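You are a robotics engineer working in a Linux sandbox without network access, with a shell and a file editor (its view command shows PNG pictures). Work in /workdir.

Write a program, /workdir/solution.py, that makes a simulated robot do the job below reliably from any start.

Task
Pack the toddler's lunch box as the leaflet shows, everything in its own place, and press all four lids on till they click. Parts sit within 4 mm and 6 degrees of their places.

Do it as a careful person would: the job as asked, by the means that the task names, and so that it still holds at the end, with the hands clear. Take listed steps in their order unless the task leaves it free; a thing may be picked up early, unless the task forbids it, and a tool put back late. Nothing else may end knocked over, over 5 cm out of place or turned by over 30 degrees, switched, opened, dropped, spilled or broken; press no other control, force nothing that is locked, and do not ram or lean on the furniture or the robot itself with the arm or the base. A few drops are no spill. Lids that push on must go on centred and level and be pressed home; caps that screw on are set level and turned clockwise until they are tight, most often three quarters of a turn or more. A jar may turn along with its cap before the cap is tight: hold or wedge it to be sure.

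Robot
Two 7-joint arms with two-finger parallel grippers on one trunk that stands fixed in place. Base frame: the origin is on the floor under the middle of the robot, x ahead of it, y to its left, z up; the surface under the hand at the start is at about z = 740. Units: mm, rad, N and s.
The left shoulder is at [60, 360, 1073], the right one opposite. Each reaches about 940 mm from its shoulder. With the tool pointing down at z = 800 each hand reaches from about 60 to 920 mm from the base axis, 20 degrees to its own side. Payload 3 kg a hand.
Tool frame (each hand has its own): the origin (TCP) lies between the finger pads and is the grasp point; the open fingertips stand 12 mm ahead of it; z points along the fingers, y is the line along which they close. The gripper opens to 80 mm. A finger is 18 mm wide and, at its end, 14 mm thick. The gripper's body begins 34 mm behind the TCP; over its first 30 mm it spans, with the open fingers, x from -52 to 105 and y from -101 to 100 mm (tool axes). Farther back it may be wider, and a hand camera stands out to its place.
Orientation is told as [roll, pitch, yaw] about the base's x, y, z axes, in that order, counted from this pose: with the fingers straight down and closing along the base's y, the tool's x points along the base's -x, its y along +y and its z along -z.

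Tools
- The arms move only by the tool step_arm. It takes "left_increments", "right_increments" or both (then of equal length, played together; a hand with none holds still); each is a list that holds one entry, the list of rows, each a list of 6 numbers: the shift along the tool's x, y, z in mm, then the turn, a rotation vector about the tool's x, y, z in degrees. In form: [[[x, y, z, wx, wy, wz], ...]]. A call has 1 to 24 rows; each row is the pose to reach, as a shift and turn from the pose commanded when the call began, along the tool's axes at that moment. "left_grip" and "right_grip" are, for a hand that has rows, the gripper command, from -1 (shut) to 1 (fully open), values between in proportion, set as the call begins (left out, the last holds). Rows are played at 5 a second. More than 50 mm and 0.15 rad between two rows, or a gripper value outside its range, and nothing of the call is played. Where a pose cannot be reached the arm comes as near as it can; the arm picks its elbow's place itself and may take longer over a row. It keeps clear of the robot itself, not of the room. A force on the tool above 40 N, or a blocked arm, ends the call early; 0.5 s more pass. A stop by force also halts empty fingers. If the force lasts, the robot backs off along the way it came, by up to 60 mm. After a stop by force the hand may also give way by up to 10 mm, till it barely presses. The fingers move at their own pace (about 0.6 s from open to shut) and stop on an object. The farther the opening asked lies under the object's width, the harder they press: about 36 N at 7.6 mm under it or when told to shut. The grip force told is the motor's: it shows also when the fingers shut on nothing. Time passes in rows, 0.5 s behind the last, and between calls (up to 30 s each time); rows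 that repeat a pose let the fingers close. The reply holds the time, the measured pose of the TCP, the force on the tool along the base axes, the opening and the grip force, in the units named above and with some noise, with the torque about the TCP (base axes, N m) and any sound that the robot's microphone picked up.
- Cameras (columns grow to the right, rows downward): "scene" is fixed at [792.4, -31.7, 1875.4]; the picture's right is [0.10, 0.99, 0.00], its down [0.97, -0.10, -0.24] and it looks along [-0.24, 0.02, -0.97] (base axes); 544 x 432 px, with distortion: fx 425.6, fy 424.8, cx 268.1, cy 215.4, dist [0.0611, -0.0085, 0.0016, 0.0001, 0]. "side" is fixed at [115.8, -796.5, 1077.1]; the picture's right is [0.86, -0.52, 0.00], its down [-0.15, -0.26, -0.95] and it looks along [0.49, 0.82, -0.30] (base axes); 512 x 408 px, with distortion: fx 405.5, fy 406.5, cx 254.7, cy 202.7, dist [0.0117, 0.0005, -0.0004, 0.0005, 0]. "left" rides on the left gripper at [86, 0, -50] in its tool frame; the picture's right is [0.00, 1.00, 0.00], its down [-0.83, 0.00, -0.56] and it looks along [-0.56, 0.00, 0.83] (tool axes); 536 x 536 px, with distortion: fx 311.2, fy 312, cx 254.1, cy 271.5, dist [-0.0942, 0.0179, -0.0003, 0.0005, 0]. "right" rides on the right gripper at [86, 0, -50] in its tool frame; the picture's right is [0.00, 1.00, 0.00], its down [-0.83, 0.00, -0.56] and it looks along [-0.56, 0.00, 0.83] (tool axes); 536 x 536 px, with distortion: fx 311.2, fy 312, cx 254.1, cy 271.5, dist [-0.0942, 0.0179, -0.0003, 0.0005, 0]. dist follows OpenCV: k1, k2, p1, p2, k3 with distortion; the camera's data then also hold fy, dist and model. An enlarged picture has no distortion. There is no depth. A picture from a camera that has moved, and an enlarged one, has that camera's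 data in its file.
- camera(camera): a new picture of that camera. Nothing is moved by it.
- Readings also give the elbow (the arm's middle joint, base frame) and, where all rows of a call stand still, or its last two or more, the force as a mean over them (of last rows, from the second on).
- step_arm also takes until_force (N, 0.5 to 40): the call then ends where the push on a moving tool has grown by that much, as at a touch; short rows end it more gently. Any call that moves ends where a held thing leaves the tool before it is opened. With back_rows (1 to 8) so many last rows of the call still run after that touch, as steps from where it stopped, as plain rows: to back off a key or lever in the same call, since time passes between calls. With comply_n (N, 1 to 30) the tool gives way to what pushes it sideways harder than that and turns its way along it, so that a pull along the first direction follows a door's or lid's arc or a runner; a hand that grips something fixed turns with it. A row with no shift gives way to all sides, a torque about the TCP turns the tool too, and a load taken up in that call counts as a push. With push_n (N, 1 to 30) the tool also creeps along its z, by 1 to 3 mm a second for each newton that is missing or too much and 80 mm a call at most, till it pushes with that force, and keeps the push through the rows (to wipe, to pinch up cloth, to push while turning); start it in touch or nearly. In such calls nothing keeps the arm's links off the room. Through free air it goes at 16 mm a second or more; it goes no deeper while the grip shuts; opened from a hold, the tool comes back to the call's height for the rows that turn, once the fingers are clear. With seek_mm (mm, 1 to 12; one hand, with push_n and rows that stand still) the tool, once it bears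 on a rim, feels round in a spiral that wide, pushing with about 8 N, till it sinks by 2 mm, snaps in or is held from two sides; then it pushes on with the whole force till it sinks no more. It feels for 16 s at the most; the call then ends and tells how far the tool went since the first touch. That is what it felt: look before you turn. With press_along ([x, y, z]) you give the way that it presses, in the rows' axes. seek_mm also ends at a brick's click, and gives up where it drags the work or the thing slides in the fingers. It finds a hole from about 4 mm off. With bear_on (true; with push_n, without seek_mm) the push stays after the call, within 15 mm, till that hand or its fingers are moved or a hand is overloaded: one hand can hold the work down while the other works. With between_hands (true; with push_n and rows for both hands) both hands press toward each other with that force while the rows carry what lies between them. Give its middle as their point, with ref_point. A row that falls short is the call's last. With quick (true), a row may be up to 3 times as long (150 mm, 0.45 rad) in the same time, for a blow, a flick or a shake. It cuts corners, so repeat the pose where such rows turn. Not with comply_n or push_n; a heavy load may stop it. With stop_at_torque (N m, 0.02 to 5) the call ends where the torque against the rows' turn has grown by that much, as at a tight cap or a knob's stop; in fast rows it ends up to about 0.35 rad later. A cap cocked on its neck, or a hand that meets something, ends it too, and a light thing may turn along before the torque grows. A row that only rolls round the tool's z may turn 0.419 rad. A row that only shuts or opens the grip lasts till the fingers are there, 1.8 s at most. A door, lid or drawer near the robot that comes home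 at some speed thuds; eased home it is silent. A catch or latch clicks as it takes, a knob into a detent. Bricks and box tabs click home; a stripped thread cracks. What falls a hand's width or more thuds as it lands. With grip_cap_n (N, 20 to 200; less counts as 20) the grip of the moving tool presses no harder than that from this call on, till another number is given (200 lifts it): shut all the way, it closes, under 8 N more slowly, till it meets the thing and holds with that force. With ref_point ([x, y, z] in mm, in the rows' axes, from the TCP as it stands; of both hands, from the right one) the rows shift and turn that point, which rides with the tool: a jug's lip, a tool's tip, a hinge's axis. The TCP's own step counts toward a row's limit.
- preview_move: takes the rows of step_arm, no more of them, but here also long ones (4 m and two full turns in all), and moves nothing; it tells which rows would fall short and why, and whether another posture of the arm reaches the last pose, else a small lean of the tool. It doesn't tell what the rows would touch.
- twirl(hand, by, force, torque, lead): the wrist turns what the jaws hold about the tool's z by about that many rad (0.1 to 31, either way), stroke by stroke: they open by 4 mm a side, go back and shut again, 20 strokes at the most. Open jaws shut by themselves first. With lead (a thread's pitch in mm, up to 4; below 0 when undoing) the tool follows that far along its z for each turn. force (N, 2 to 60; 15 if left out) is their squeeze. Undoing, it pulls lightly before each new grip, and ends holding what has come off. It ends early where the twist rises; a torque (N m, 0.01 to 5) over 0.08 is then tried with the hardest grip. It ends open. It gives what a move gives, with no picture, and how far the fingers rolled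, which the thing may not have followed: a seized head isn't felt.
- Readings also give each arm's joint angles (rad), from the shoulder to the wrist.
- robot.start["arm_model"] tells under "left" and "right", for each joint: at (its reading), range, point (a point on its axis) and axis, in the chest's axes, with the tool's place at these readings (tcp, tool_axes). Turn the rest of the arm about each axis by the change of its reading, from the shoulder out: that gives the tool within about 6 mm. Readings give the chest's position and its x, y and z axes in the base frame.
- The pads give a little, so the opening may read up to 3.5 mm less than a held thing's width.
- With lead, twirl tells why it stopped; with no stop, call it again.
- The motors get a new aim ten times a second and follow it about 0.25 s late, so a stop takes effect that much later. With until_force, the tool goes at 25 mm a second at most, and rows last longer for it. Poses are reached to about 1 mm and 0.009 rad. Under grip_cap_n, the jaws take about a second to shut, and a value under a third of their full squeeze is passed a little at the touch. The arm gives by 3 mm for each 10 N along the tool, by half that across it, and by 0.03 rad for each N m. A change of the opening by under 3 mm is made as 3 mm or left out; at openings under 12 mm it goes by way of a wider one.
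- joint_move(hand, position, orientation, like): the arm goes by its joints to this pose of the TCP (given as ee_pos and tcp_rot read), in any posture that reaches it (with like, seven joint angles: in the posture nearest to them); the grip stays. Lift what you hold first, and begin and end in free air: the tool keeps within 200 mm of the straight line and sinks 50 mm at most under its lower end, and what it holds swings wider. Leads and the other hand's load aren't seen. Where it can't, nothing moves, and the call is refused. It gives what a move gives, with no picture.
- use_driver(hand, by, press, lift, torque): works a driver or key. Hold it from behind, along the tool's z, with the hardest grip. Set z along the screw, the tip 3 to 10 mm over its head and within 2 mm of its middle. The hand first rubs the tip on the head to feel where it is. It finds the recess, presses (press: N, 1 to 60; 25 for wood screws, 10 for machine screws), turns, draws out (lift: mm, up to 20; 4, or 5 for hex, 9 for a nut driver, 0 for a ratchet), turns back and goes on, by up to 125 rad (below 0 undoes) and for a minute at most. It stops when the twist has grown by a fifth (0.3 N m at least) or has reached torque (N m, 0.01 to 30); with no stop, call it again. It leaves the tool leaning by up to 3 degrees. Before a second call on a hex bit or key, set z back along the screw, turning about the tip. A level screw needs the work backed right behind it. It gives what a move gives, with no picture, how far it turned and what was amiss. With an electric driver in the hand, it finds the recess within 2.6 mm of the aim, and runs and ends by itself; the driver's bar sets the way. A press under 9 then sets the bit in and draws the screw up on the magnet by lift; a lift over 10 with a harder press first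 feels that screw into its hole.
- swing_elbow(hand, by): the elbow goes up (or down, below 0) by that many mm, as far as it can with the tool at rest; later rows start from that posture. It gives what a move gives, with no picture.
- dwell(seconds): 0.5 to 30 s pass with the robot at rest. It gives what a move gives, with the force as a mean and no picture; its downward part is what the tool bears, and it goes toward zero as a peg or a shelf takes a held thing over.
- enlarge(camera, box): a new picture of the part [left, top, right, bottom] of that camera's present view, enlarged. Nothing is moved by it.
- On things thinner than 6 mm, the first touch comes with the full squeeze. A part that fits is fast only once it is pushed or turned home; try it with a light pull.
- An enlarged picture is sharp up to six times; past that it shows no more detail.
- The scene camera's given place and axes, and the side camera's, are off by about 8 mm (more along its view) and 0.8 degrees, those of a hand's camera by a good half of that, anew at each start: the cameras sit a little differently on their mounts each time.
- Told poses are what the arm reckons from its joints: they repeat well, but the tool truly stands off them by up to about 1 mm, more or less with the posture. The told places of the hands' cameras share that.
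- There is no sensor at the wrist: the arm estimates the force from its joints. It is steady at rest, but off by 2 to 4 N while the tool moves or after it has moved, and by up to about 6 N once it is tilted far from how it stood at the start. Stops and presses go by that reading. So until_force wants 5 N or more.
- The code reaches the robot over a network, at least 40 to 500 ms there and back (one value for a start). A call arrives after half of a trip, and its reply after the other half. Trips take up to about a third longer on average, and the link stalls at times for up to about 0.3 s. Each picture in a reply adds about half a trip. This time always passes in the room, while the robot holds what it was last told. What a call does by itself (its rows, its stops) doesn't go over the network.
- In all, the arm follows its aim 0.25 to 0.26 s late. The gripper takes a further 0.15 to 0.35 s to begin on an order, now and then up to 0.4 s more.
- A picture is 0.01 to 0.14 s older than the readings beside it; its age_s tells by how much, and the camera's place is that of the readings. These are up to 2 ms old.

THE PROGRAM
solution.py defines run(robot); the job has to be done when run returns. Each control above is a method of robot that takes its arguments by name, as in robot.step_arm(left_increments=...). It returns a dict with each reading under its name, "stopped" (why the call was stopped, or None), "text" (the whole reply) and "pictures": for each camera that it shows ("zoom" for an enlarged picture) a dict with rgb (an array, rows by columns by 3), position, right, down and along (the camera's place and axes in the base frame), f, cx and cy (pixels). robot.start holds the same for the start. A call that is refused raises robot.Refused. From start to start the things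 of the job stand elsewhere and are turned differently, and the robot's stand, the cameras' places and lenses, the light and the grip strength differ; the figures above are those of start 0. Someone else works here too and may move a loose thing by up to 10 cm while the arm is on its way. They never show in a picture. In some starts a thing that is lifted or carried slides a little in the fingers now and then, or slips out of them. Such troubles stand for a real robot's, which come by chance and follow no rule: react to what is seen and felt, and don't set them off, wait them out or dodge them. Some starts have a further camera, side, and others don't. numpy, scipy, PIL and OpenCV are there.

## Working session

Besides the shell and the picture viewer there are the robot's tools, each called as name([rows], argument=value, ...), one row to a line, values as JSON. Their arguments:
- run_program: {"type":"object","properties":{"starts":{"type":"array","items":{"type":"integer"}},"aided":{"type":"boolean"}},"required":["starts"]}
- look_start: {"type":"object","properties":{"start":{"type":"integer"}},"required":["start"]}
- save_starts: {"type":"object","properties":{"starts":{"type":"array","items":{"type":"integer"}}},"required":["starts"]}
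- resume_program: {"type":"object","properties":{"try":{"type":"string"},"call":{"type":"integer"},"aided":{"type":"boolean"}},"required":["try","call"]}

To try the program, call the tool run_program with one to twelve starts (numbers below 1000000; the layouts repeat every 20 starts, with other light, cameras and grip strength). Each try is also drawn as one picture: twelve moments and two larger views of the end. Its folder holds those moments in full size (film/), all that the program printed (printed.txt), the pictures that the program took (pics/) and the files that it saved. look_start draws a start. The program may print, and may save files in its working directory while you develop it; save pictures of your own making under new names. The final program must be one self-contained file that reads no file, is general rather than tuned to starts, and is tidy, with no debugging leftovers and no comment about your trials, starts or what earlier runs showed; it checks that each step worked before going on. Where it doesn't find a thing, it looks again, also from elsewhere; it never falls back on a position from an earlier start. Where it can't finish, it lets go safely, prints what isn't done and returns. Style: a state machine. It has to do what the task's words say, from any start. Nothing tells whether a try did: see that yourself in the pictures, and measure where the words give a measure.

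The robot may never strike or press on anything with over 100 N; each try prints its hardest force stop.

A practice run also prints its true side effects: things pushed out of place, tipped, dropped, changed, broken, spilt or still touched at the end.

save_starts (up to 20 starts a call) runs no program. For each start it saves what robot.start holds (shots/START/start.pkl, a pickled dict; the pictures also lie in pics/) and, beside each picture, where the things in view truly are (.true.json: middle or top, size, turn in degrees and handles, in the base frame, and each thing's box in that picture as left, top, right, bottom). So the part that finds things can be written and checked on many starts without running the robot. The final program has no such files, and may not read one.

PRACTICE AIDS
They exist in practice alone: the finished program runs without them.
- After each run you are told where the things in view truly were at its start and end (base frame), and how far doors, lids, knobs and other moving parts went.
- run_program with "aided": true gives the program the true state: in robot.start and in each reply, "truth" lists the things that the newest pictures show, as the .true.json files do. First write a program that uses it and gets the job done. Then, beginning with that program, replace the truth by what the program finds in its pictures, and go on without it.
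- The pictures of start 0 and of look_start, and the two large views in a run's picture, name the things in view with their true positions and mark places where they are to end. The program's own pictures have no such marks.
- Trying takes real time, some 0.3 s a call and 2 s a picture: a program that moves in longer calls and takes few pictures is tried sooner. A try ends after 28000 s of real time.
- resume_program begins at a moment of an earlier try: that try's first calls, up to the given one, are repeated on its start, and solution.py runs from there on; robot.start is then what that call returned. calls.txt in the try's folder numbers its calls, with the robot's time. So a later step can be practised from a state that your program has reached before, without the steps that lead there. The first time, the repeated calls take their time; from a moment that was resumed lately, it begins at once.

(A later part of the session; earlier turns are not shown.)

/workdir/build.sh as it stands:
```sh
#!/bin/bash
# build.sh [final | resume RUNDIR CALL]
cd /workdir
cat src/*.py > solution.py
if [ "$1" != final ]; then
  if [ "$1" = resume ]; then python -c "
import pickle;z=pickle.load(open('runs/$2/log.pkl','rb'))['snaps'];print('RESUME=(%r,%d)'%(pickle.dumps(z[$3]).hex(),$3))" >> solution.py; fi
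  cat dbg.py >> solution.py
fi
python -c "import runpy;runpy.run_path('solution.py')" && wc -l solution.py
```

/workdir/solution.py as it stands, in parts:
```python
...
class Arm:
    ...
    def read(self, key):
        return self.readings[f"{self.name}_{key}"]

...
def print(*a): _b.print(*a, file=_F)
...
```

run_program(starts=[139,140,142,144,147,148,150,161], aided=true)

```text
start 139: the program ran to its end; ended at 903 s after 457 calls; force stops 0; side effects: none; picture: runs/044_start139/film.png
truly, at the start (base frame, mm): lunch box middle [595.0, -150.0, 768.0], turned -90.0 degrees; long divider middle [746.0, 140.0, 764.0], turned -90.0 degrees; short divider middle [674.0, 140.0, 764.0], turned -90.0 degrees; short divider middle [710.0, 140.0, 764.0], turned -90.0 degrees; purple snack pot middle [579.0, -541.0, 759.0], turned 129.0 degrees; green snack pot middle [466.0, -569.0, 759.0], turned -62.0 degrees; orange snack pot middle [526.0, -330.0, 759.0], turned -22.0 degrees; sandwich square middle [521.0, 23.0, 761.0], turned -177.0 degrees; rice cake middle [510.0, 319.0, 748.0], turned 31.0 degrees; sandwich square middle [630.0, 294.0, 756.0], turned 28.0 degrees; rice cake middle [395.0, 101.0, 748.0], turned 62.0 degrees; mini muffin middle [854.0, 239.0, 760.0], turned -93.0 degrees; ice pack middle [735.0, -111.0, 763.0], turned -105.0 degrees; chunky spoon middle [441.0, -66.0, 748.0], turned 63.0 degrees; chunky fork middle [434.0, -210.0, 748.0], turned 2.0 degrees; snack pot lid middle [432.0, -322.0, 745.0], turned 28.0 degrees
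truly, at the end (base frame, mm): lunch box middle [598.0, -149.0, 768.0], turned -90.0 degrees; long divider middle [580.0, -134.0, 762.0], turned -90.0 degrees; short divider middle [580.0, -169.0, 762.0], turned -180.0 degrees; short divider middle [580.0, -100.0, 762.0], turned 0.0 degrees; green snack pot middle [613.0, -133.0, 763.0], turned -17.0 degrees; orange snack pot middle [614.0, -203.0, 763.0], turned -7.0 degrees; sandwich square middle [546.0, -66.0, 755.0], turned -180.0 degrees; rice cake middle [547.0, -203.0, 768.0], turned -74.0 degrees; sandwich square middle [546.0, -65.0, 777.0], turned 0.0 degrees; rice cake middle [546.0, -203.0, 752.0], turned -27.0 degrees; mini muffin middle [546.0, -135.0, 764.0], turned 147.0 degrees; ice pack middle [580.0, -251.0, 767.0], turned -180.0 degrees; chunky spoon middle [663.0, -89.0, 752.0], turned -90.0 degrees; chunky fork middle [665.0, -207.0, 752.0], turned -90.0 degrees; snack pot lid middle [613.0, -63.0, 781.0], turned 59.0 degrees; snack pot lid middle [613.0, -133.0, 781.0], turned -66.0 degrees

start 140: the program ran to its end; ended at 1059 s after 487 calls; force stops 0; side effects: none; picture: runs/044_start140/film.png
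truly, at the start (base frame, mm): lunch box middle [645.0, 50.0, 768.0], turned -90.0 degrees; long divider middle [792.0, 333.0, 764.0], turned -90.0 degrees; short divider middle [720.0, 332.0, 764.0], turned -90.0 degrees; short divider middle [756.0, 332.0, 764.0], turned -90.0 degrees; purple snack pot middle [623.0, -435.0, 759.0], turned -27.0 degrees; green snack pot middle [502.0, -125.0, 759.0], turned -134.0 degrees; orange snack pot middle [596.0, -131.0, 759.0], turned 84.0 degrees; sandwich square middle [634.0, 326.0, 761.0], turned 79.0 degrees; rice cake middle [474.0, 323.0, 748.0], turned 4.0 degrees; sandwich square middle [820.0, 151.0, 751.0], turned -89.0 degrees; rice cake middle [937.0, 374.0, 748.0], turned -171.0 degrees; mini muffin middle [636.0, 508.0, 765.0], turned 100.0 degrees; ice pack middle [828.0, 42.0, 763.0], turned 57.0 degrees; chunky spoon middle [485.0, 190.0, 748.0], turned -11.0 degrees; chunky fork middle [498.0, 59.0, 748.0], turned 54.0 degrees; snack pot lid middle [518.0, -432.0, 745.0], turned -78.0 degrees
truly, at the end (base frame, mm): lunch box middle [645.0, 52.0, 768.0], turned -89.0 degrees; long divider middle [627.0, 66.0, 762.0], turned -89.0 degrees; short divider middle [628.0, 32.0, 762.0], turned 0.0 degrees; short divider middle [627.0, 100.0, 762.0], turned 0.0 degrees; purple snack pot middle [660.0, 135.0, 763.0], turned 33.0 degrees; green snack pot middle [663.0, 68.0, 763.0], turned -133.0 degrees; orange snack pot middle [663.0, -2.0, 763.0], turned 84.0 degrees; sandwich square middle [595.0, 135.0, 755.0], turned 1.0 degrees; rice cake middle [593.0, -5.0, 752.0], turned 19.0 degrees; sandwich square middle [593.0, 135.0, 777.0], turned -179.0 degrees; rice cake middle [594.0, -4.0, 768.0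], turned 4.0 degrees; mini muffin middle [596.0, 65.0, 764.0], turned 160.0 degrees; ice pack middle [628.0, -52.0, 767.0], turned -179.0 degrees; chunky spoon middle [712.0, 112.0, 752.0], turned -89.0 degrees; chunky fork middle [715.0, -7.0, 752.0], turned -90.0 degrees; snack pot lid middle [663.0, 68.0, 781.0], turned -32.0 degrees

start 142: the program ran to its end; ended at 833 s after 452 calls; force stops 0; side effects: none; picture: runs/044_start142/film.png
truly, at the start (base frame, mm): lunch box middle [709.0, -116.0, 768.0], turned -83.0 degrees; long divider middle [796.0, 190.0, 764.0], turned -90.0 degrees; short divider middle [724.0, 190.0, 764.0], turned -90.0 degrees; short divider middle [760.0, 190.0, 764.0], turned -90.0 degrees; purple snack pot middle [581.0, -411.0, 759.0], turned 105.0 degrees; green snack pot middle [559.0, -571.0, 759.0], turned -133.0 degrees; orange snack pot middle [592.0, -299.0, 759.0], turned -82.0 degrees; sandwich square middle [632.0, 90.0, 759.0], turned 160.0 degrees; rice cake middle [437.0, 232.0, 748.0], turned -138.0 degrees; sandwich square middle [657.0, 365.0, 757.0], turned -98.0 degrees; rice cake middle [873.0, 170.0, 748.0], turned -147.0 degrees; mini muffin middle [530.0, 170.0, 770.0], turned -127.0 degrees; ice pack middle [782.0, 63.0, 763.0], turned 179.0 degrees; chunky spoon middle [527.0, -114.0, 748.0], turned 139.0 degrees; chunky fork middle [507.0, -206.0, 748.0], turned 16.0 degrees; snack pot lid middle [496.0, -288.0, 745.0], turned 75.0 degrees
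truly, at the end (base frame, mm): lunch box middle [714.0, -114.0, 768.0], turned -84.0 degrees; long divider middle [695.0, -102.0, 762.0], turned -84.0 degrees; short divider middle [691.0, -68.0, 762.0], turned 7.0 degrees; short divider middle [699.0, -137.0, 762.0], turned 6.0 degrees; purple snack pot middle [721.0, -29.0, 763.0], turned 126.0 degrees; green snack pot middle [728.0, -99.0, 763.0], turned -80.0 degrees; orange snack pot middle [736.0, -166.0, 763.0], turned -61.0 degrees; sandwich square middle [654.0, -38.0, 777.0], turned -173.0 degrees; rice cake middle [669.0, -175.0, 752.0], turned 123.0 degrees; sandwich square middle [654.0, -36.0, 755.0], turned -84.0 degrees; rice cake middle [670.0, -176.0, 768.0], turned -95.0 degrees; mini muffin middle [662.0, -105.0, 764.0], turned -91.0 degrees; ice pack middle [708.0, -220.0, 767.0], turned -174.0 degrees; chunky spoon middle [774.0, -48.0, 752.0], turned -84.0 degrees; chunky fork middle [786.0, -165.0, 752.0], turned -84.0 degrees; snack pot lid middle [722.0, -29.0, 782.0], turned 87.0 degrees

start 144: the program ran to its end; ended at 868 s after 435 calls; force stops 0; side effects: none; picture: runs/044_start144/film.png
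truly, at the start (base frame, mm): lunch box middle [644.0, 8.0, 768.0], turned -94.0 degrees; long divider middle [791.0, 269.0, 764.0], turned -93.0 degrees; short divider middle [719.0, 273.0, 764.0], turned -93.0 degrees; short divider middle [755.0, 271.0, 764.0], turned -93.0 degrees; purple snack pot middle [604.0, -299.0, 759.0], turned 125.0 degrees; green snack pot middle [614.0, -403.0, 759.0], turned -75.0 degrees; orange snack pot middle [573.0, -190.0, 759.0], turned 66.0 degrees; sandwich square middle [497.0, 367.0, 760.0], turned -69.0 degrees; rice cake middle [596.0, 237.0, 758.0], turned -46.0 degrees; sandwich square middle [481.0, 250.0, 756.0], turned -66.0 degrees; rice cake middle [689.0, 455.0, 748.0], turned -180.0 degrees; mini muffin middle [895.0, 303.0, 760.0], turned 145.0 degrees; ice pack middle [830.0, 32.0, 763.0], turned -66.0 degrees; chunky spoon middle [466.0, 90.0, 748.0], turned -95.0 degrees; chunky fork middle [504.0, -35.0, 748.0], turned -82.0 degrees; snack pot lid middle [480.0, -173.0, 745.0], turned 179.0 degrees
truly, at the end (base frame, mm): lunch box middle [651.0, 11.0, 768.0], turned -94.0 degrees; long divider middle [634.0, 27.0, 762.0], turned -94.0 degrees; short divider middle [632.0, -8.0, 762.0], turned -4.0 degrees; short divider middle [637.0, 61.0, 762.0], turned -4.0 degrees; purple snack pot middle [672.0, 95.0, 763.0], turned 165.0 degrees; green snack pot middle [668.0, 26.0, 763.0], turned -49.0 degrees; orange snack pot middle [662.0, -43.0, 763.0], turned 77.0 degrees; sandwich square middle [606.0, 99.0, 777.0], turned 176.0 degrees; rice cake middle [595.0, -40.0, 752.0], turned -6.0 degrees; sandwich square middle [606.0, 97.0, 755.0], turned 176.0 degrees; rice cake middle [595.0, -40.0,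 768.0], turned -136.0 degrees; mini muffin middle [601.0, 30.0, 764.0], turned 141.0 degrees; ice pack middle [625.0, -91.0, 767.0], turned -4.0 degrees; chunky spoon middle [722.0, 65.0, 752.0], turned -95.0 degrees; chunky fork middle [712.0, -52.0, 752.0], turned -95.0 degrees; snack pot lid middle [668.0, 26.0, 781.0], turned 179.0 degrees

start 147: the program ran to its end; ended at 996 s after 456 calls; force stops 0; side effects: none; picture: runs/044_start147/film.png
truly, at the start (base frame, mm): lunch box middle [702.0, 32.0, 768.0], turned -87.0 degrees; long divider middle [844.0, 327.0, 764.0], turned -88.0 degrees; short divider middle [772.0, 325.0, 764.0], turned -88.0 degrees; short divider middle [808.0, 326.0, 764.0], turned -88.0 degrees; purple snack pot middle [549.0, -348.0, 759.0], turned -64.0 degrees; green snack pot middle [641.0, -328.0, 759.0], turned -177.0 degrees; orange snack pot middle [650.0, -139.0, 759.0], turned 4.0 degrees; sandwich square middle [518.0, 327.0, 751.0], turned -157.0 degrees; rice cake middle [611.0, 262.0, 758.0], turned -9.0 degrees; sandwich square middle [564.0, 513.0, 751.0], turned -101.0 degrees; rice cake middle [792.0, 491.0, 748.0], turned -72.0 degrees; mini muffin middle [933.0, 300.0, 760.0], turned -94.0 degrees; ice pack middle [853.0, 29.0, 763.0], turned -114.0 degrees; chunky spoon middle [545.0, 108.0, 748.0], turned 119.0 degrees; chunky fork middle [519.0, -43.0, 748.0], turned 109.0 degrees; snack pot lid middle [537.0, -146.0, 745.0], turned 97.0 degrees
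truly, at the end (base frame, mm): lunch box middle [666.0, 30.0, 768.0], turned -88.0 degrees; long divider middle [648.0, 44.0, 762.0], turned -88.0 degrees; short divider middle [649.0, 9.0, 762.0], turned 2.0 degrees; short divider middle [647.0, 78.0, 762.0], turned 2.0 degrees; purple snack pot middle [681.0, 114.0, 763.0], turned -32.0 degrees; green snack pot middle [684.0, 46.0, 763.0], turned -145.0 degrees; orange snack pot middle [685.0, -23.0, 763.0], turned 22.0 degrees; sandwich square middle [613.0, 112.0, 777.0], turned -179.0 degrees; rice cake middle [618.0, -27.0, 752.0], turned 23.0 degrees; sandwich square middle [613.0, 111.0, 755.0], turned -178.0 degrees; rice cake middle [617.0, -28.0, 768.0], turned 153.0 degrees; mini muffin middle [615.0, 43.0, 764.0], turned 44.0 degrees; ice pack middle [652.0, -73.0, 767.0], turned -177.0 degrees; chunky spoon middle [734.0, 92.0, 752.0], turned -88.0 degrees; chunky fork middle [737.0, -26.0, 752.0], turned -88.0 degrees; snack pot lid middle [681.0, 114.0, 782.0], turned 126.0 degrees

start 148: the program ran to its end; ended at 914 s after 496 calls; force stops 0; side effects: none; picture: runs/044_start148/film.png
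truly, at the start (base frame, mm): lunch box middle [524.0, 64.0, 768.0], turned -87.0 degrees; long divider middle [635.0, 296.0, 764.0], turned -89.0 degrees; short divider middle [563.0, 295.0, 764.0], turned -89.0 degrees; short divider middle [599.0, 296.0, 764.0], turned -89.0 degrees; purple snack pot middle [448.0, -260.0, 759.0], turned -93.0 degrees; green snack pot middle [450.0, -339.0, 759.0], turned -14.0 degrees; orange snack pot middle [462.0, -127.0, 759.0], turned -80.0 degrees; sandwich square middle [396.0, 476.0, 760.0], turned -170.0 degrees; rice cake middle [803.0, 373.0, 748.0], turned -135.0 degrees; sandwich square middle [426.0, 372.0, 761.0], turned -147.0 degrees; rice cake middle [583.0, 519.0, 748.0], turned -2.0 degrees; mini muffin middle [327.0, 277.0, 760.0], turned 101.0 degrees; ice pack middle [663.0, 54.0, 763.0], turned -103.0 degrees; chunky spoon middle [364.0, 117.0, 748.0], turned 88.0 degrees; chunky fork middle [317.0, -16.0, 748.0], turned -85.0 degrees; snack pot lid middle [346.0, -143.0, 745.0], turned -100.0 degrees
truly, at the end (base frame, mm): lunch box middle [528.0, 64.0, 768.0], turned -87.0 degrees; long divider middle [510.0, 78.0, 762.0], turned -87.0 degrees; short divider middle [512.0, 43.0, 762.0], turned 3.0 degrees; short divider middle [508.0, 112.0, 762.0], turned 3.0 degrees; purple snack pot middle [539.0, 150.0, 763.0], turned -60.0 degrees; green snack pot middle [544.0, 80.0, 763.0], turned 35.0 degrees; orange snack pot middle [547.0, 9.0, 763.0], turned -76.0 degrees; sandwich square middle [472.0, 145.0, 777.0], turned -177.0 degrees; rice cake middle [480.0, 8.0, 752.0], turned -118.0 degrees; sandwich square middle [472.0, 145.0, 755.0], turned -176.0 degrees; rice cake middle [480.0,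 7.0, 768.0], turned 0.0 degrees; mini muffin middle [478.0, 76.0, 764.0], turned 150.0 degrees; ice pack middle [516.0, -40.0, 767.0], turned -177.0 degrees; chunky spoon middle [592.0, 128.0, 752.0], turned -87.0 degrees; chunky fork middle [599.0, 9.0, 752.0], turned -87.0 degrees; snack pot lid middle [547.0, 9.0, 782.0], turned -70.0 degrees

start 150: the program ran to its end; ended at 954 s after 507 calls; force stops 0; side effects: none; picture: runs/044_start150/film.png
truly, at the start (base frame, mm): lunch box middle [695.0, -100.0, 768.0], turned -90.0 degrees; long divider middle [845.0, 200.0, 764.0], turned -84.0 degrees; short divider middle [773.0, 192.0, 764.0], turned -84.0 degrees; short divider middle [809.0, 196.0, 764.0], turned -84.0 degrees; purple snack pot middle [559.0, -361.0, 759.0], turned -166.0 degrees; green snack pot middle [653.0, -383.0, 759.0], turned 29.0 degrees; orange snack pot middle [572.0, -456.0, 759.0], turned 105.0 degrees; sandwich square middle [873.0, 17.0, 751.0], turned 150.0 degrees; rice cake middle [622.0, 298.0, 758.0], turned 161.0 degrees; sandwich square middle [665.0, 416.0, 751.0], turned 3.0 degrees; rice cake middle [625.0, 125.0, 758.0], turned 107.0 degrees; mini muffin middle [865.0, 364.0, 760.0], turned -106.0 degrees; ice pack middle [871.0, -143.0, 763.0], turned -83.0 degrees; chunky spoon middle [541.0, -37.0, 748.0], turned 83.0 degrees; chunky fork middle [546.0, -176.0, 748.0], turned -96.0 degrees; snack pot lid middle [540.0, -275.0, 745.0], turned -88.0 degrees
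truly, at the end (base frame, mm): lunch box middle [660.0, -99.0, 768.0], turned -90.0 degrees; long divider middle [642.0, -85.0, 762.0], turned -90.0 degrees; short divider middle [643.0, -120.0, 762.0], turned 0.0 degrees; short divider middle [643.0, -50.0, 762.0], turned 0.0 degrees; purple snack pot middle [679.0, -14.0, 763.0], turned -137.0 degrees; green snack pot middle [678.0, -86.0, 763.0], turned 73.0 degrees; orange snack pot middle [679.0, -153.0, 763.0], turned 147.0 degrees; sandwich square middle [609.0, -15.0, 777.0], turned 90.0 degrees; rice cake middle [609.0, -154.0, 768.0], turned 42.0 degrees; sandwich square middle [610.0, -15.0, 755.0], turned -90.0 degrees; rice cake middle [610.0, -154.0, 752.0], turned 33.0 degrees; mini muffin middle [611.0, -85.0, 764.0], turned -91.0 degrees; ice pack middle [642.0, -202.0, 767.0], turned 180.0 degrees; chunky spoon middle [727.0, -41.0, 752.0], turned -91.0 degrees; chunky fork middle [726.0, -158.0, 752.0], turned -90.0 degrees; snack pot lid middle [678.0, -86.0, 781.0], turned -72.0 degrees

start 161: the program ran to its end; ended at 836 s after 432 calls; force stops 0; side effects: none; picture: runs/044_start161/film.png
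truly, at the start (base frame, mm): lunch box middle [695.0, -50.0, 768.0], turned -90.0 degrees; long divider middle [867.0, 199.0, 764.0], turned -106.0 degrees; short divider middle [798.0, 219.0, 764.0], turned -106.0 degrees; short divider middle [832.0, 209.0, 764.0], turned -106.0 degrees; purple snack pot middle [539.0, -540.0, 759.0], turned -179.0 degrees; green snack pot middle [835.0, -196.0, 759.0], turned 104.0 degrees; orange snack pot middle [663.0, -268.0, 759.0], turned 121.0 degrees; sandwich square middle [712.0, 427.0, 751.0], turned 60.0 degrees; rice cake middle [565.0, 125.0, 758.0], turned 150.0 degrees; sandwich square middle [589.0, 379.0, 758.0], turned -144.0 degrees; rice cake middle [578.0, 242.0, 758.0], turned -120.0 degrees; mini muffin middle [655.0, 239.0, 770.0], turned -88.0 degrees; ice pack middle [855.0, 24.0, 763.0], turned 176.0 degrees; chunky spoon middle [538.0, 13.0, 748.0], turned 91.0 degrees; chunky fork middle [543.0, -129.0, 748.0], turned 132.0 degrees; snack pot lid middle [546.0, -259.0, 745.0], turned -91.0 degrees
truly, at the end (base frame, mm): lunch box middle [698.0, -48.0, 768.0], turned -90.0 degrees; long divider middle [680.0, -34.0, 762.0], turned -90.0 degrees; short divider middle [680.0, -68.0, 762.0], turned 0.0 degrees; short divider middle [681.0, 1.0, 762.0], turned 0.0 degrees; purple snack pot middle [714.0, 37.0, 763.0], turned -134.0 degrees; green snack pot middle [715.0, -31.0, 763.0], turned 149.0 degrees; orange snack pot middle [714.0, -103.0, 763.0], turned 121.0 degrees; sandwich square middle [646.0, 35.0, 755.0], turned 0.0 degrees; rice cake middle [646.0, -103.0, 768.0], turned -166.0 degrees; sandwich square middle [647.0, 36.0, 777.0], turned -180.0 degrees; rice cake middle [646.0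, -102.0, 752.0], turned -91.0 degrees; mini muffin middle [647.0, -33.0, 764.0], turned -59.0 degrees; ice pack middle [679.0, -150.0, 767.0], turned -180.0 degrees; chunky spoon middle [765.0, 11.0, 752.0], turned -90.0 degrees; chunky fork middle [765.0, -106.0, 752.0], turned -90.0 degrees; snack pot lid middle [714.0, -32.0, 782.0], turned -76.0 degrees
```

```bash
cd /workdir; python rep.py 044; ls runs/044_start139 runs/044_start139/film; tail -n 3 runs/044_start*/printed.txt | cut -c1-200
```

```text
== 044_start139 ['END #457 t903 cpu52']
  short divider: off[3.2 0.  0. ] TRUE-err[0. 0. 0.] y0.0 t0/0
  rice cake: via [560. 100. 750.]
  spoon: off[ 0.2 -2.8  0. ] TRUE-err[-0.5  1.8 -0.2] y0.0 t0/0
  NUDGE check
  ice pack: off[-0.2  2.8  0. ] TRUE-err[ 0.  -2.  -0.2] y0.0 t0/0
== 044_start140 ['END #487 t1059 cpu54']
  NUDGE check
  pot lid: off[3.1 1.3 0. ] TRUE-
  muffin: off[ 5.2 -2.8  0. ] TRUE-err[-5.5  2.5  0.7] y0.0 t0/0
  NUDGE check
  muffin: off[ 2.  -1.1  0. ] TRUE-err[-2.5  1.5  0.7] y0.0 t0/0
  rice cake: via [600.  320.  749.8]
  NUDGE check
  fork: off[2.8 0.8 0. ] TRUE-err[-3.5 -0.8 -0.2] y0.0 t0/0
  spoon: it is not under the hand
  NUDGE check
  ice pack: off[ 0.5 -2.6  0. ] TRUE-err[-1.   3.  -0.2] y0.0 t0/0
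== 044_start142 ['END #452 t833 cpu50']
  long divider: it does not go down into its place
  rice cake: off[ 1.2 -1.7  0. ] TRUE-err[-1.5  2.4  0. ] y0.0 t0/0
== 044_start144 ['END #435 t868 cpu49']
  fork: off[-3.1 -1.4  0. ] TRUE-err[ 4.2  0.8 -0.2] y1.0 t0/0
  NUDGE check
  ice pack: off[-0.2 -2.5  0. ] TRUE-err[ 1.9  2.5 -0.2] y0.0 t0/0
  box lid: off[2.4 2.3 0. ]
== 044_start147 ['END #456 t996 cpu52']
  NUDGE check
  muffin: via [640.  360.  750.1]
  DRAWN BOX True
  box lid: off[3.  2.4 0. ]
== 044_start148 ['END #496 t914 cpu52']
  pot lid: it did not come up with the hand
  SEEK [(array([ 348.6, -365.4,  745.4]), 's0.89', False, ''), (array([545.9,   7.4, 782.1]), 's0.76', True, 'err[ 0.9 -0.6  0.1] y0.0 t0/0'), (array([542.3,  77.1, 782.1
  NUDGE check
  muffin: off[ 3.5 -2.4  0. ] TRUE-err[-4.2  1.8  0.7] y0.0 t0/0
  muffin: off[ 2.  -1.4  0. ] TRUE-err[-3.2  0.8  0.7] y0.0 t0/0
  NUDGE check
  spoon: via [440.  300.  749.7]
== 044_start150 ['END #507 t954 cpu66']
  short divider: off[ 3.8 -1.3  0. ] TRUE-err[0. 0. 0.] y0.0 t0/0
  orange pot: it did not come up with the hand
  SEEK [(array([ 578. , -461.1,  758.8]), 's0.75', False, 'err[-1.  -1.1 -0.2] y0.0 t0/0')] find
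  green pot: it is not under the hand
  DRAWN BOX True
  sandwich: via [600.  160.  750.2]
  DRAWN CLEAR
  spoon: via [600.  160.  750.2]
  box lid: off[2.3 2.4 0. ]
== 044_start161 ['END #432 t836 cpu50']
  pot lid: off[3.2 1.3 0. ] TRUE-
  NUDGE check
  spoon: via [640.  200.  749.7]
  box lid: off[2.4 2.2 0. ]
runs/044_start139:
calls.txt
dbg.txt
film
film.png
log.pkl
pics
printed.txt
solution.py

runs/044_start139/film:
00_0s.png
01_25s.png
02_97s.png
03_123s.png
04_162s.png
05_227s.png
06_286s.png
07_395s.png
08_494s.png
09_608s.png
10_833s.png
11_903s.png
==> runs/044_start139/printed.txt <==

==> runs/044_start140/printed.txt <==

==> runs/044_start142/printed.txt <==

==> runs/044_start144/printed.txt <==

==> runs/044_start147/printed.txt <==

==> runs/044_start148/printed.txt <==

==> runs/044_start150/printed.txt <==

==> runs/044_start161/printed.txt <==
```

```bash
cd /workdir; ./build.sh final; python -m pyflakes solution.py 2>&1 | head; grep -n -i -E "truth|debug|dbg|pickle|open\(|start [0-9]|trial|aided|TODO|XXX" solution.py; grep -n "print(" solution.py; python - <<'E'
import ast,re,collections
src=open('solution.py').read(); t=ast.parse(src)
names=[]
for n in ast.walk(t):
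    if isinstance(n,(ast.FunctionDef,ast.ClassDef)): names.append(n.name)
for n in t.body:
    if isinstance(n,ast.Assign):
        for x in n.targets:
            names+= [y.id for y in ast.walk(x) if isinstance(y,ast.Name)]
for n in set(names):
    if len(re.findall(r'\b'+re.escape(n)+r'\b',src))<2: print('unused',n)
print(max(len(l) for l in src.split('\n')))
E
```

```text
2026 solution.py
python3.13: No module named pyflakes
610:    trials = np.diag(nudges)
611:    slopes = np.array([residuals(trial) - base for trial in trials]).T
612:    prior_slopes = np.array([prior(trial) - base_prior for trial in trials]).T
1619:        self.todo, self.flaws = list(STEPS), []
1642:        return self.todo[0].kind
1660:        return self.bench.box.frame @ self.todo[0].place
1702:        if not self.todo:
1956:        self.todo.pop(0)
2021:        left = self.flaws + [step.kind.name for step in self.todo]
663:    def footprint(self):
1636:                print(f"{self.kind.name}: {fault}")
1914:        print(f"{self.kind.name}: {reason}")
2022:        print("Not done: " + ", ".join(left) if left else "The lunch box is packed and shut.")
unused __post_init__
130
```

```bash
cd /workdir; cat src/g_packer.py
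```

```text
# ----------------------------------------------------------------------------- the job

@dataclass
class Step:
    kind: Kind
    place: np.ndarray       # in the box's frame


NEAR, FAR, CELLS = -51.5, 15.5, (-54.5, 14.5, 83.5)
STEPS = [
    Step(LONG_DIVIDER, level(-18, 14.5, FLOOR, QUARTER)),
    Step(SHORT_DIVIDER, level(-18, -20, FLOOR)), Step(SHORT_DIVIDER, level(-18, 49, FLOOR)),
    *(Step(pot, level(FAR, cell, FLOOR)) for pot, cell in zip(POTS, CELLS)),
    *(Step(POT_LID, level(FAR, cell, 36.5)) for cell in CELLS),
    Step(MUFFIN, level(NEAR, CELLS[1], FLOOR)),
    Step(RICE_CAKE, level(NEAR, CELLS[0], FLOOR)), Step(SANDWICH, level(NEAR, CELLS[2], FLOOR)),
    Step(RICE_CAKE, level(NEAR, CELLS[0], FLOOR + 16)), Step(SANDWICH, level(NEAR, CELLS[2], FLOOR + 22)),
    Step(FORK, level(66.5, -58.75, FLOOR, -QUARTER)), Step(SPOON, level(66.5, 58.75, FLOOR, -QUARTER)),
    Step(ICE_PACK, level(-18, -103, FLOOR)),
    Step(COVER, level(0, 0, 47, QUARTER)),
]


class Packer:
    """The state machine. Each state is a method that returns the next state, or raises a Fault."""

    MOST_FAULTS, MOST_STATES, MOST_DRAGS = 10, 150, 4      # in one step

    def __init__(self, robot):
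        self.robot, self.bench = robot, Bench(robot)
        self.todo, self.flaws = list(STEPS), []
        self.plan = None
        self.taken = self.in_hand = None    # the held part's frame in the tool frame, at first and at present
        self.last_seen = None               # the middle of a part that has to be looked for
        self.ill_seated = False             # whether that part has to be lifted and set anew
        self.box_drawn = False
        self.faults = self.states = self.drags = 0

    def run(self):
        state = self.find_box
        while state:
            self.states += 1
            if self.faults > self.MOST_FAULTS or self.states > self.MOST_STATES:
                state = self.finish
            try:
                state = state()
            except Exception as fault:      # a Fault, a refused call, or a fit that broke down
                print(f"{self.kind.name}: {fault}")
                self.faults += 1
                state = self.recover

    @property
    def kind(self):
        return self.todo[0].kind

    @property
    def candidates(self):
        """The loose parts that would do for the present step."""
        return [thing for thing in self.bench.loose if thing.kind is self.kind]

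    @property
    def arm(self):
        return self.plan.arm

    @property
    def load(self):
        return apply(self.in_hand, skin(self.kind))

    @property
    def place(self):
        """Where the present step's part belongs."""
        return self.bench.box.frame @ self.todo[0].place

    @property
    def pot(self):
        """The pot that is nearest to the present step's place."""
        return min((thing for thing in self.bench.packed if thing.kind in POTS), key=lambda pot: gap(pot.frame, self.place))

    @property
    def goal(self):
        """Where the part is set down: in its place, but a pot's lid where the pot really stands."""
        if self.kind is POT_LID:
            return level(*self.pot.frame[:2, 3], self.place[2, 3])
        return self.place

    # ---- getting to know the table

    def find_box(self):
        bench, views = self.bench, []
        for x, y, arm in product((520, 380, 680), (120, 380), bench.arms):
            views += bench.tour(arm, [tool((x, y * arm.side, 1080), 0)])
            found = search(BOX, views)
            if found and found[0].trust > 0.3:
                bench.box = found[0]
                return self.survey
        raise Fault("the box is not to be seen")

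    def survey(self):
        """Calibrates each hand's camera on the box, and finds all the things."""
        bench, views = self.bench, []
        for arm in bench.arms:
            over_box = [tool((*bench.box.middle[:2], z), yaw * arm.side * DEG) @ pose((25, 0, 0))
                        for yaw, z in ((60, 1000), (-20, 960), (-105, 1000))]
            own = bench.tour(arm, bench.stations(arm) + over_box)
            bench.calibrate(arm, own, own[-3:])
            views += own
        bench.loose = discover(bench.missing(), views, bench.things)
        bench.ground = cv2.convexHull(np.vstack([thing.footprint for thing in bench.things]))
        if any(bench.missing().values()):
            bench.sweep(40)
        return self.find

    def find(self):
        if not self.todo:
            return self.finish
        self.plan = None
        if not self.candidates:
            self.bench.sweep((0, -50, 50)[self.faults % 3])
        return self.choose

    def choose(self):
        bench = self.bench
        plans = [righting(bench.arms, bench.things, thing) if thing.overturned
                 else Planner(bench.arms, bench.things, thing, self.goal).best() for thing in self.candidates]
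        self.plan = min(filter(None, plans), key=lambda plan: plan.cost, default=None)
        return self.approach if self.plan and self.plan.pick.cost < 25 else self.make_room

    def make_room(self):
        """Draws the box aside, once in the job at most, if it is what makes a part hard to take."""
        bench = self.bench
        for thing in () if self.box_drawn else self.candidates:
            way = giving_way(bench.arms, bench.things, thing)
            if way:
                self.plan, self.box_drawn = None, bench.drag(way, 0)
                if self.box_drawn:
                    bench.move_box(way.goal)
                bench.keep_track(bench.look_down(way.arm, bench.box))
                return self.choose
        return self.approach if self.plan else self.draw_clear

    def draw_clear(self):
        """Drags a part from where it is too far or too hemmed in to be taken, a little more firmly each time."""
        bench = self.bench
        self.drags += 1
        for thing in self.candidates:
            way = self.drags <= self.MOST_DRAGS and clearing(bench.arms, bench.things, thing, bench.ground)
            if way and bench.relocate(thing, [bench.look_down(way.arm, thing)]):
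                way = clearing(bench.arms, bench.things, thing, bench.ground)
                if way and bench.drag(way, self.drags):
                    thing.frame = way.goal
                    bench.relocate(thing, [bench.look_down(way.arm, thing)])
                    return self.choose
            bench.loose.remove(thing)
        self.drags = 0
        raise Fault("there is none that a hand can take")

    # ---- taking a part

    def approach(self):
        bench, plan, arm = self.bench, self.plan, self.arm
        height = max(80, 0.7 * self.kind.size[0])
        try:
            bench.travel(arm, arm.within_reach(shifted(plan.pick.tool, UP * height)), plan.pick.opening)
        except Fault:
            arm.handicap += 30
            raise
        views = [bench.look(arm)]
        if not bench.relocate(plan.thing, views):
            if plan.thing.overturned:
                return self.take_again("it no longer lies as it did")
            views += bench.tour(arm, [shifted(plan.pick.tool, UP * 200)])
            if not bench.relocate(plan.thing, views):
                bench.loose.remove(plan.thing)
                raise Fault("it is no longer where it was")
        bench.review(plan.thing, views[0])
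        return self.close_in if plan.adapt_pick(Terrain(bench.things)) else self.choose

    def close_in(self):
        """A last look, with the fingertips just above the part."""
        bench, plan, arm, thing = self.bench, self.plan, self.arm, self.plan.thing
        terrain = Terrain(bench.things)
        height = max(clear_height(plan.pick.tool, opening, None, terrain) for opening in (0, plan.pick.opening))
        hover = raised_to(plan.pick.tool, height)
        if arm.move(arm.within_reach(raised_to(hover, max(arm.pose[2, 3], height))), hover, step=25,
                    opening=plan.pick.opening):
            arm.handicap += 30
            raise Fault("the hand does not get to it")
        prior = close_to(thing.frame, thing.kind.middle, (0.7, 0.7, 0.3, 0.003, 0.003, 0.02))
        found = fit(thing.kind, thing.frame, [bench.look(arm)], prior, (4, 2.5, 1.5), bench.screens(thing))
        if found.score < 0.3:
            raise Fault("it is not under the hand")
        thing.frame = found.frame
        return self.grasp if plan.adapt_pick(Terrain(bench.things)) else self.choose

    def grasp(self):
        plan, arm, hold = self.plan, self.arm, self.plan.hold
        arm.move(raised_to(plan.pick.tool, arm.pose[2, 3]), opening=plan.pick.opening)
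        arm.move(plan.pick.tool, step=5, until_force=7)
        if np.linalg.norm(arm.pose[:3, 3] - plan.pick.tool[:3, 3]) > 3:
            raise Fault("the fingers met something on their way down")
        offset = apply(inverse(arm.pose), plan.pick.tool[:3, 3] - UP * plan.pick.fall) * (1, 0, 1)
        if hold.soft:
            arm.grip(hold.width + 1)
        arm.grip(hold.squeeze, settle=hold.soft)
        if not (hold.soft or arm.holds()) or arm.opening > hold.width + 5:
            raise Fault("the jaws did not get hold of it")
        self.taken = self.in_hand = pose(offset) @ inverse(plan.grasp)
        self.drags = 0
        self.bench.loose.remove(plan.thing)
        return self.carry

    # ---- bringing it to its place

    def holding(self):
        """Whether the part is in the jaws: as they feel, or, for soft food that hardly presses back, as it looks."""
        bench, arm, soft = self.bench, self.arm, self.plan.hold.soft
        return arm.holds(soft) or soft and bench.load_in_hand(
            arm, self.kind, arm.pose @ self.taken, bench.look(arm)).score > 0.55

    def carry(self):
        bench, arm = self.bench, self.arm
        bench.rise(arm, self.load)
        if not self.holding():
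            raise Fault("it did not come up with the hand")
        if self.kind is POT_LID and self.faults and self.plan.spot is None:     # its pot may have been shifted
            bench.go(arm, shifted(self.plan.place.tool, UP * 120), load=self.load)
            bench.measure(self.pot, [bench.look(arm)])
        bench.go(arm, shifted(self.plan.place.tool, UP * 12), load=self.load)
        if not self.holding():
            raise Fault("it slipped out of the fingers")
        return self.aim

    def aim(self):
        """Measures the part in the hand and the box beneath it."""
        bench, plan, arm = self.bench, self.plan, self.arm
        view = bench.look(arm)
        held = bench.load_in_hand(arm, self.kind, arm.pose @ self.taken, view)
        if held.score < 0.25:
            raise Fault("it is not to be seen in the hand")
        self.in_hand = inverse(arm.pose) @ held.frame
        if plan.spot is not None:
            goals = [(shifted(plan.place.tool, -UP * plan.place.fall) @ inverse(plan.grasp), 0.0)]
        else:
            if self.kind is not COVER and not bench.follow_box(view, [held]):
                bench.go(arm, arm.within_reach(raised_to(arm.pose, 1000)), load=self.load)
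                bench.seek_box(bench.look(arm))
            goals = equals(self.kind, self.goal)
        place = best_place(arm, self.kind, goals, inverse(self.in_hand), Terrain(bench.things), plan.place.tool)
        if place.cost == np.inf and plan.spot is None:
            raise Fault("its place is out of reach")
        if place.cost == np.inf:
            return self.lower
        plan.grasp, plan.place = inverse(self.in_hand), place
        if gap(place.tool, arm.pose) > 12 or angle_between(place.tool, arm.pose) > 12 * DEG or arm.pose[2, 3] > 990:
            return self.carry
        return self.lower

    def lower(self):
        arm, place, hold = self.arm, self.plan.place, self.plan.hold
        arm.clicked = False
        for _ in range(2):
            arm.move(raised_to(place.tool, arm.pose[2, 3]))
        beyond = -1.0 * (place.fall < 1) if hold.soft else 3.0 * (place.fall < 0.5)
        if self.holding() and not arm.move(shifted(place.tool, UP * 5), step=5, until_force=8):
            arm.move(shifted(place.tool, -UP * beyond), step=2, until_force=8)
        if not self.holding():
            raise Fault("it slipped out of the fingers")
        if arm.pose[2, 3] > place.tool[2, 3] + (8 if self.kind in DIVIDERS else 3.5):
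            raise Fault("it does not go down into its place")
        return self.press_cover if self.kind is COVER and self.plan.spot is None else self.release

    def release(self):
        bench, plan, arm, thing = self.bench, self.plan, self.arm, self.plan.thing
        left = Thing(self.kind, shifted(arm.pose, -UP * plan.place.fall) @ self.in_hand)
        righted = self.kind in CUTLERY and thing.overturned and not left.overturned
        arm.grip(plan.place.opening + 14 * left.overturned)
        self.in_hand, thing.perched = None, plan.spot is None
        thing.frame = self.goal if plan.spot is None else left.straightened
        (bench.packed if plan.spot is None else bench.loose).append(thing)
        arm.move(shifted(arm.pose, UP * 45), step=12)
        if righted and self.faults < 4:
            bench.side_up(arm, thing)
            self.faults += thing.overturned
        return self.placed() if plan.spot is None else self.find

    def placed(self):
        """The state that follows once the part has come to its place."""
        return self.press_lid if self.kind is POT_LID else self.press_divider if self.kind in DIVIDERS else self.check

    # ---- pressing home and checking

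    def touch_top(self, aside=0.0):
        """Sets the shut fingertips on the middle of the part; returns how much too high its top stands."""
        arm = self.arm
        top = tool(apply(self.goal, (0, aside, self.kind.size[2] + FINGERTIP)), yaw_of(arm.pose @ DOWN))
        self.bench.go(arm, shifted(top, UP * 12), 0)
        arm.move(shifted(top, UP * 12), step=8, until_force=8)
        arm.move(shifted(top, -UP * 6), step=2, until_force=6)
        return arm.pose[2, 3] - top[2, 3]

    def press_divider(self):
        excess = self.touch_top(aside=6)
        self.bench.rise(self.arm)
        return self.check if excess < 2.5 else self.take_again("it stands too high")

    def press_lid(self):
        arm = self.arm
        if self.touch_top() < 6:
            arm.call([STILL] * 10, push_n=28)
            if not arm.clicked:
                arm.call([STILL] * 14, push_n=30)
        self.bench.rise(arm)
        return self.check if arm.clicked else self.take_again("it did not click")

    def press_cover(self):
        arm = self.arm
        for _ in range(2):
            arm.call([STILL] * 14, push_n=30)
            if arm.clicked:
                arm.move(shifted(arm.pose, UP * 9), step=3)
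                return self.release
        raise Fault("it did not click")

    def take_again(self, reason):
        """The state that follows when the part does not sit as it should."""
        print(f"{self.kind.name}: {reason}")
        self.faults += 1
        (self.bench.packed if self.plan.thing in self.bench.packed else self.bench.loose).remove(self.plan.thing)
        self.last_seen, self.ill_seated = self.plan.thing.middle, self.kind in (POT_LID, *DIVIDERS)
        return self.seek_dropped

    def check(self):
        """Measures from above whether the part sits in its place."""
        bench, arm, thing = self.bench, self.arm, self.plan.thing
        view = bench.look_down(arm, thing)
        if self.kind is not COVER:
            bench.keep_track(view)
        if bench.measure(thing, [view]) < 0.75 and bench.measure(
                thing, [view, bench.look_down(arm, thing, QUARTER)]) < CREDIBLE:
            return self.take_again("it is not to be seen in its place")
        place = nearest_equal(self.kind, self.place, thing.frame)
        shift, angle = gap(place, thing.frame), angle_between(place, thing.frame)
        aside = abs(apply(inverse(place), thing.frame[:3, 3])[1])
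        if self.kind in DIVIDERS and (aside > 3.5 or shift > 6 or angle > 4 * DEG):
            return self.take_again("it is not in its slots")
        if self.kind not in (COVER, *DIVIDERS) and (shift > 2.2 + 0.2 * self.drags or angle > 4.2 * DEG):
            if self.drags < self.MOST_DRAGS:
                return self.nudge
            if shift > 4 or angle > 6 * DEG:
                self.flaws.append(f"{self.kind.name} ({shift:.0f} mm, {angle / DEG:.0f} degrees off)")
        return self.next_step

    def nudge(self):
        """Drags the part to its place, a little more firmly each time."""
        bench, thing = self.bench, self.plan.thing
        place = nearest_equal(self.kind, self.place, thing.frame)
        terrain = Terrain([other for other in bench.things if other is not thing])
        self.drags += 1
        for arm in sorted(bench.arms, key=lambda arm: arm is not self.arm):
            way = best_drag(arm, thing, place, terrain)
            if way:
                if bench.drag(way, self.drags - 1):
                    break
                return self.take_again("it has not gone down into its place")
        return self.check

    def next_step(self):
        self.todo.pop(0)
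        self.faults = self.states = self.drags = 0
        for arm in self.bench.arms:
            arm.handicap = 0.0
        return self.find

    # ---- when something went wrong, and at the end

    def recover(self):
        bench = self.bench
        if not bench.loose and not bench.packed and not self.plan:
            return self.survey if bench.box and self.faults % 2 else self.find_box
        if not self.plan:
            return self.find
        arm = self.arm
        if self.in_hand is None:
            arm.grip(max(self.plan.pick.opening, arm.opening))
            bench.rise(arm)
            return self.placed() if self.plan.thing in bench.packed else self.find
        if not self.holding():
            self.last_seen, self.ill_seated = apply(arm.pose @ self.in_hand, self.kind.middle), False
            self.in_hand = None
            bench.rise(arm)
            return self.seek_dropped
        if self.faults % 3 == 0 or self.kind in (COVER, *DIVIDERS) and gap(arm.pose, self.place) < 70:
            self.plan.set_aside(inverse(self.in_hand), bench.things, bench.arms)
        return self.carry

    def seek_dropped(self):
        """Looks for a part that has left the fingers, first where it did so, then where it was taken."""
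        bench, plan, arm = self.bench, self.plan, self.arm
        found = Thing(self.kind, self.goal, perched=True)
        if not (self.kind in CUTLERY and gap(pose(self.last_seen), self.goal) < 25
                and bench.measure(found, [bench.look_down(arm, found)]) > CREDIBLE):
            found = bench.seek_dropped(arm, self.kind, self.last_seen)
        if not found and gap(pose(self.last_seen), plan.thing.frame) > 80:
            found = bench.seek_dropped(arm, self.kind, plan.thing.middle)
        if not found:
            return self.find
        if self.kind in CUTLERY and not covers(bench.box.footprint, found.middle):
            bench.side_up(arm, found)
        place = nearest_equal(self.kind, self.goal, found.frame)
        if (self.ill_seated or self.kind is COVER or np.linalg.norm(place[:3, 3] - found.frame[:3, 3]) > 12
                or angle_between(place, found.frame) > 25 * DEG):
            bench.loose.append(found)
            return self.find
        plan.thing, found.frame = found, level(*found.frame[:2, 3], place[2, 3], yaw_of(found.frame))
        bench.packed.append(found)
        return self.placed()

    def finish(self):
        """Puts down what is still held, clears the hands, and says how the job stands."""
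        bench = self.bench
        if self.in_hand is not None:
            with suppress(Fault, self.robot.Refused):
                self.plan.set_aside(inverse(self.in_hand), bench.things, bench.arms)
                self.carry()
            with suppress(self.robot.Refused):
                arm = self.arm
                arm.move(raised_to(arm.pose, TABLE + FINGERTIP), step=5, until_force=6)
                arm.grip(self.plan.hold.release)
                bench.rise(arm)
        for arm in bench.arms:
            with suppress(Fault, self.robot.Refused):
                bench.park(arm)
        left = self.flaws + [step.kind.name for step in self.todo]
        print("Not done: " + ", ".join(left) if left else "The lunch box is packed and shut.")


def run(robot):
    Packer(robot).run()
```

```bash
cd /workdir; grep -n "trial" src/*.py; sed -i 's/\btrials\b/probes/g; s/\btrial\b/probe/g' src/c_vision.py; grep -n "probe" src/*.py; ./build.sh final; cp solution.py bak/solution_final1.py; md5sum solution.py
cat > ev.py <<'E'
"""ev.py: reads pasted end lines (compact) from stdin, prints the worst offsets in the box frame"""
import sys,re,numpy as np
N,F,C=-51.5,15.5,(-54.5,14.5,83.5)
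P={'long':[(-18,14.5,762,90,180)],'short':[(-18,-20,762,0,180),(-18,49,762,0,180)],'orange':[(F,C[0],763,0,0)],'green':[(F,C[1],763,0,0)],'purple':[(F,C[2],763,0,0)],
'sand':[(N,C[2],755,0,90),(N,C[2],777,0,90)],'rice':[(N,C[0],752,0,0),(N,C[0],768,0,0)],'muffin':[(N,C[1],764,0,0)],'ice':[(-18,-103,767,0,180)],
'spoon':[(66.5,58.75,752,-90,360)],'fork':[(66.5,-58.75,752,-90,360)],'lid':[(F,c,781.5,0,0) for c in C]}
for line in sys.stdin:
    if not line.strip(): continue
    name,rest=line.split(':',1); it=[x.split() for x in rest.split(';')]
    b=np.array(it[0][1:],float); a=np.radians(b[3]+90); R=np.array([[np.cos(a),np.sin(a)],[-np.sin(a),np.cos(a)]]); out=[]
    for t in it[1:]:
        v=np.array(t[1:],float); p=np.r_[R@(v[:2]-b[:2]),v[2]]
        q=min(P[t[0]],key=lambda q:np.linalg.norm(p-q[:3])); d=np.linalg.norm(p-q[:3]); y=0
        if q[4]: y=abs((v[3]-b[3]-90-q[3]+q[4]/2)%q[4]-q[4]/2)
        out.append((d,y,t[0]))
    print(name,len(out),'parts; worst',['%s %.1f'%(o[2],o[0]) for o in sorted(out)[::-1][:3]],'angle %.0f'%max(o[1] for o in out))
E
```

```text
src/c_vision.py:205:    trials = np.diag(nudges)
src/c_vision.py:206:    slopes = np.array([residuals(trial) - base for trial in trials]).T
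src/c_vision.py:207:    prior_slopes = np.array([prior(trial) - base_prior for trial in trials]).T
src/c_vision.py:205:    probes = np.diag(nudges)
src/c_vision.py:206:    slopes = np.array([residuals(probe) - base for probe in probes]).T
src/c_vision.py:207:    prior_slopes = np.array([prior(probe) - base_prior for probe in probes]).T
2026 solution.py
2ba6721b7003a34f65acc07ebe37a504  solution.py
```

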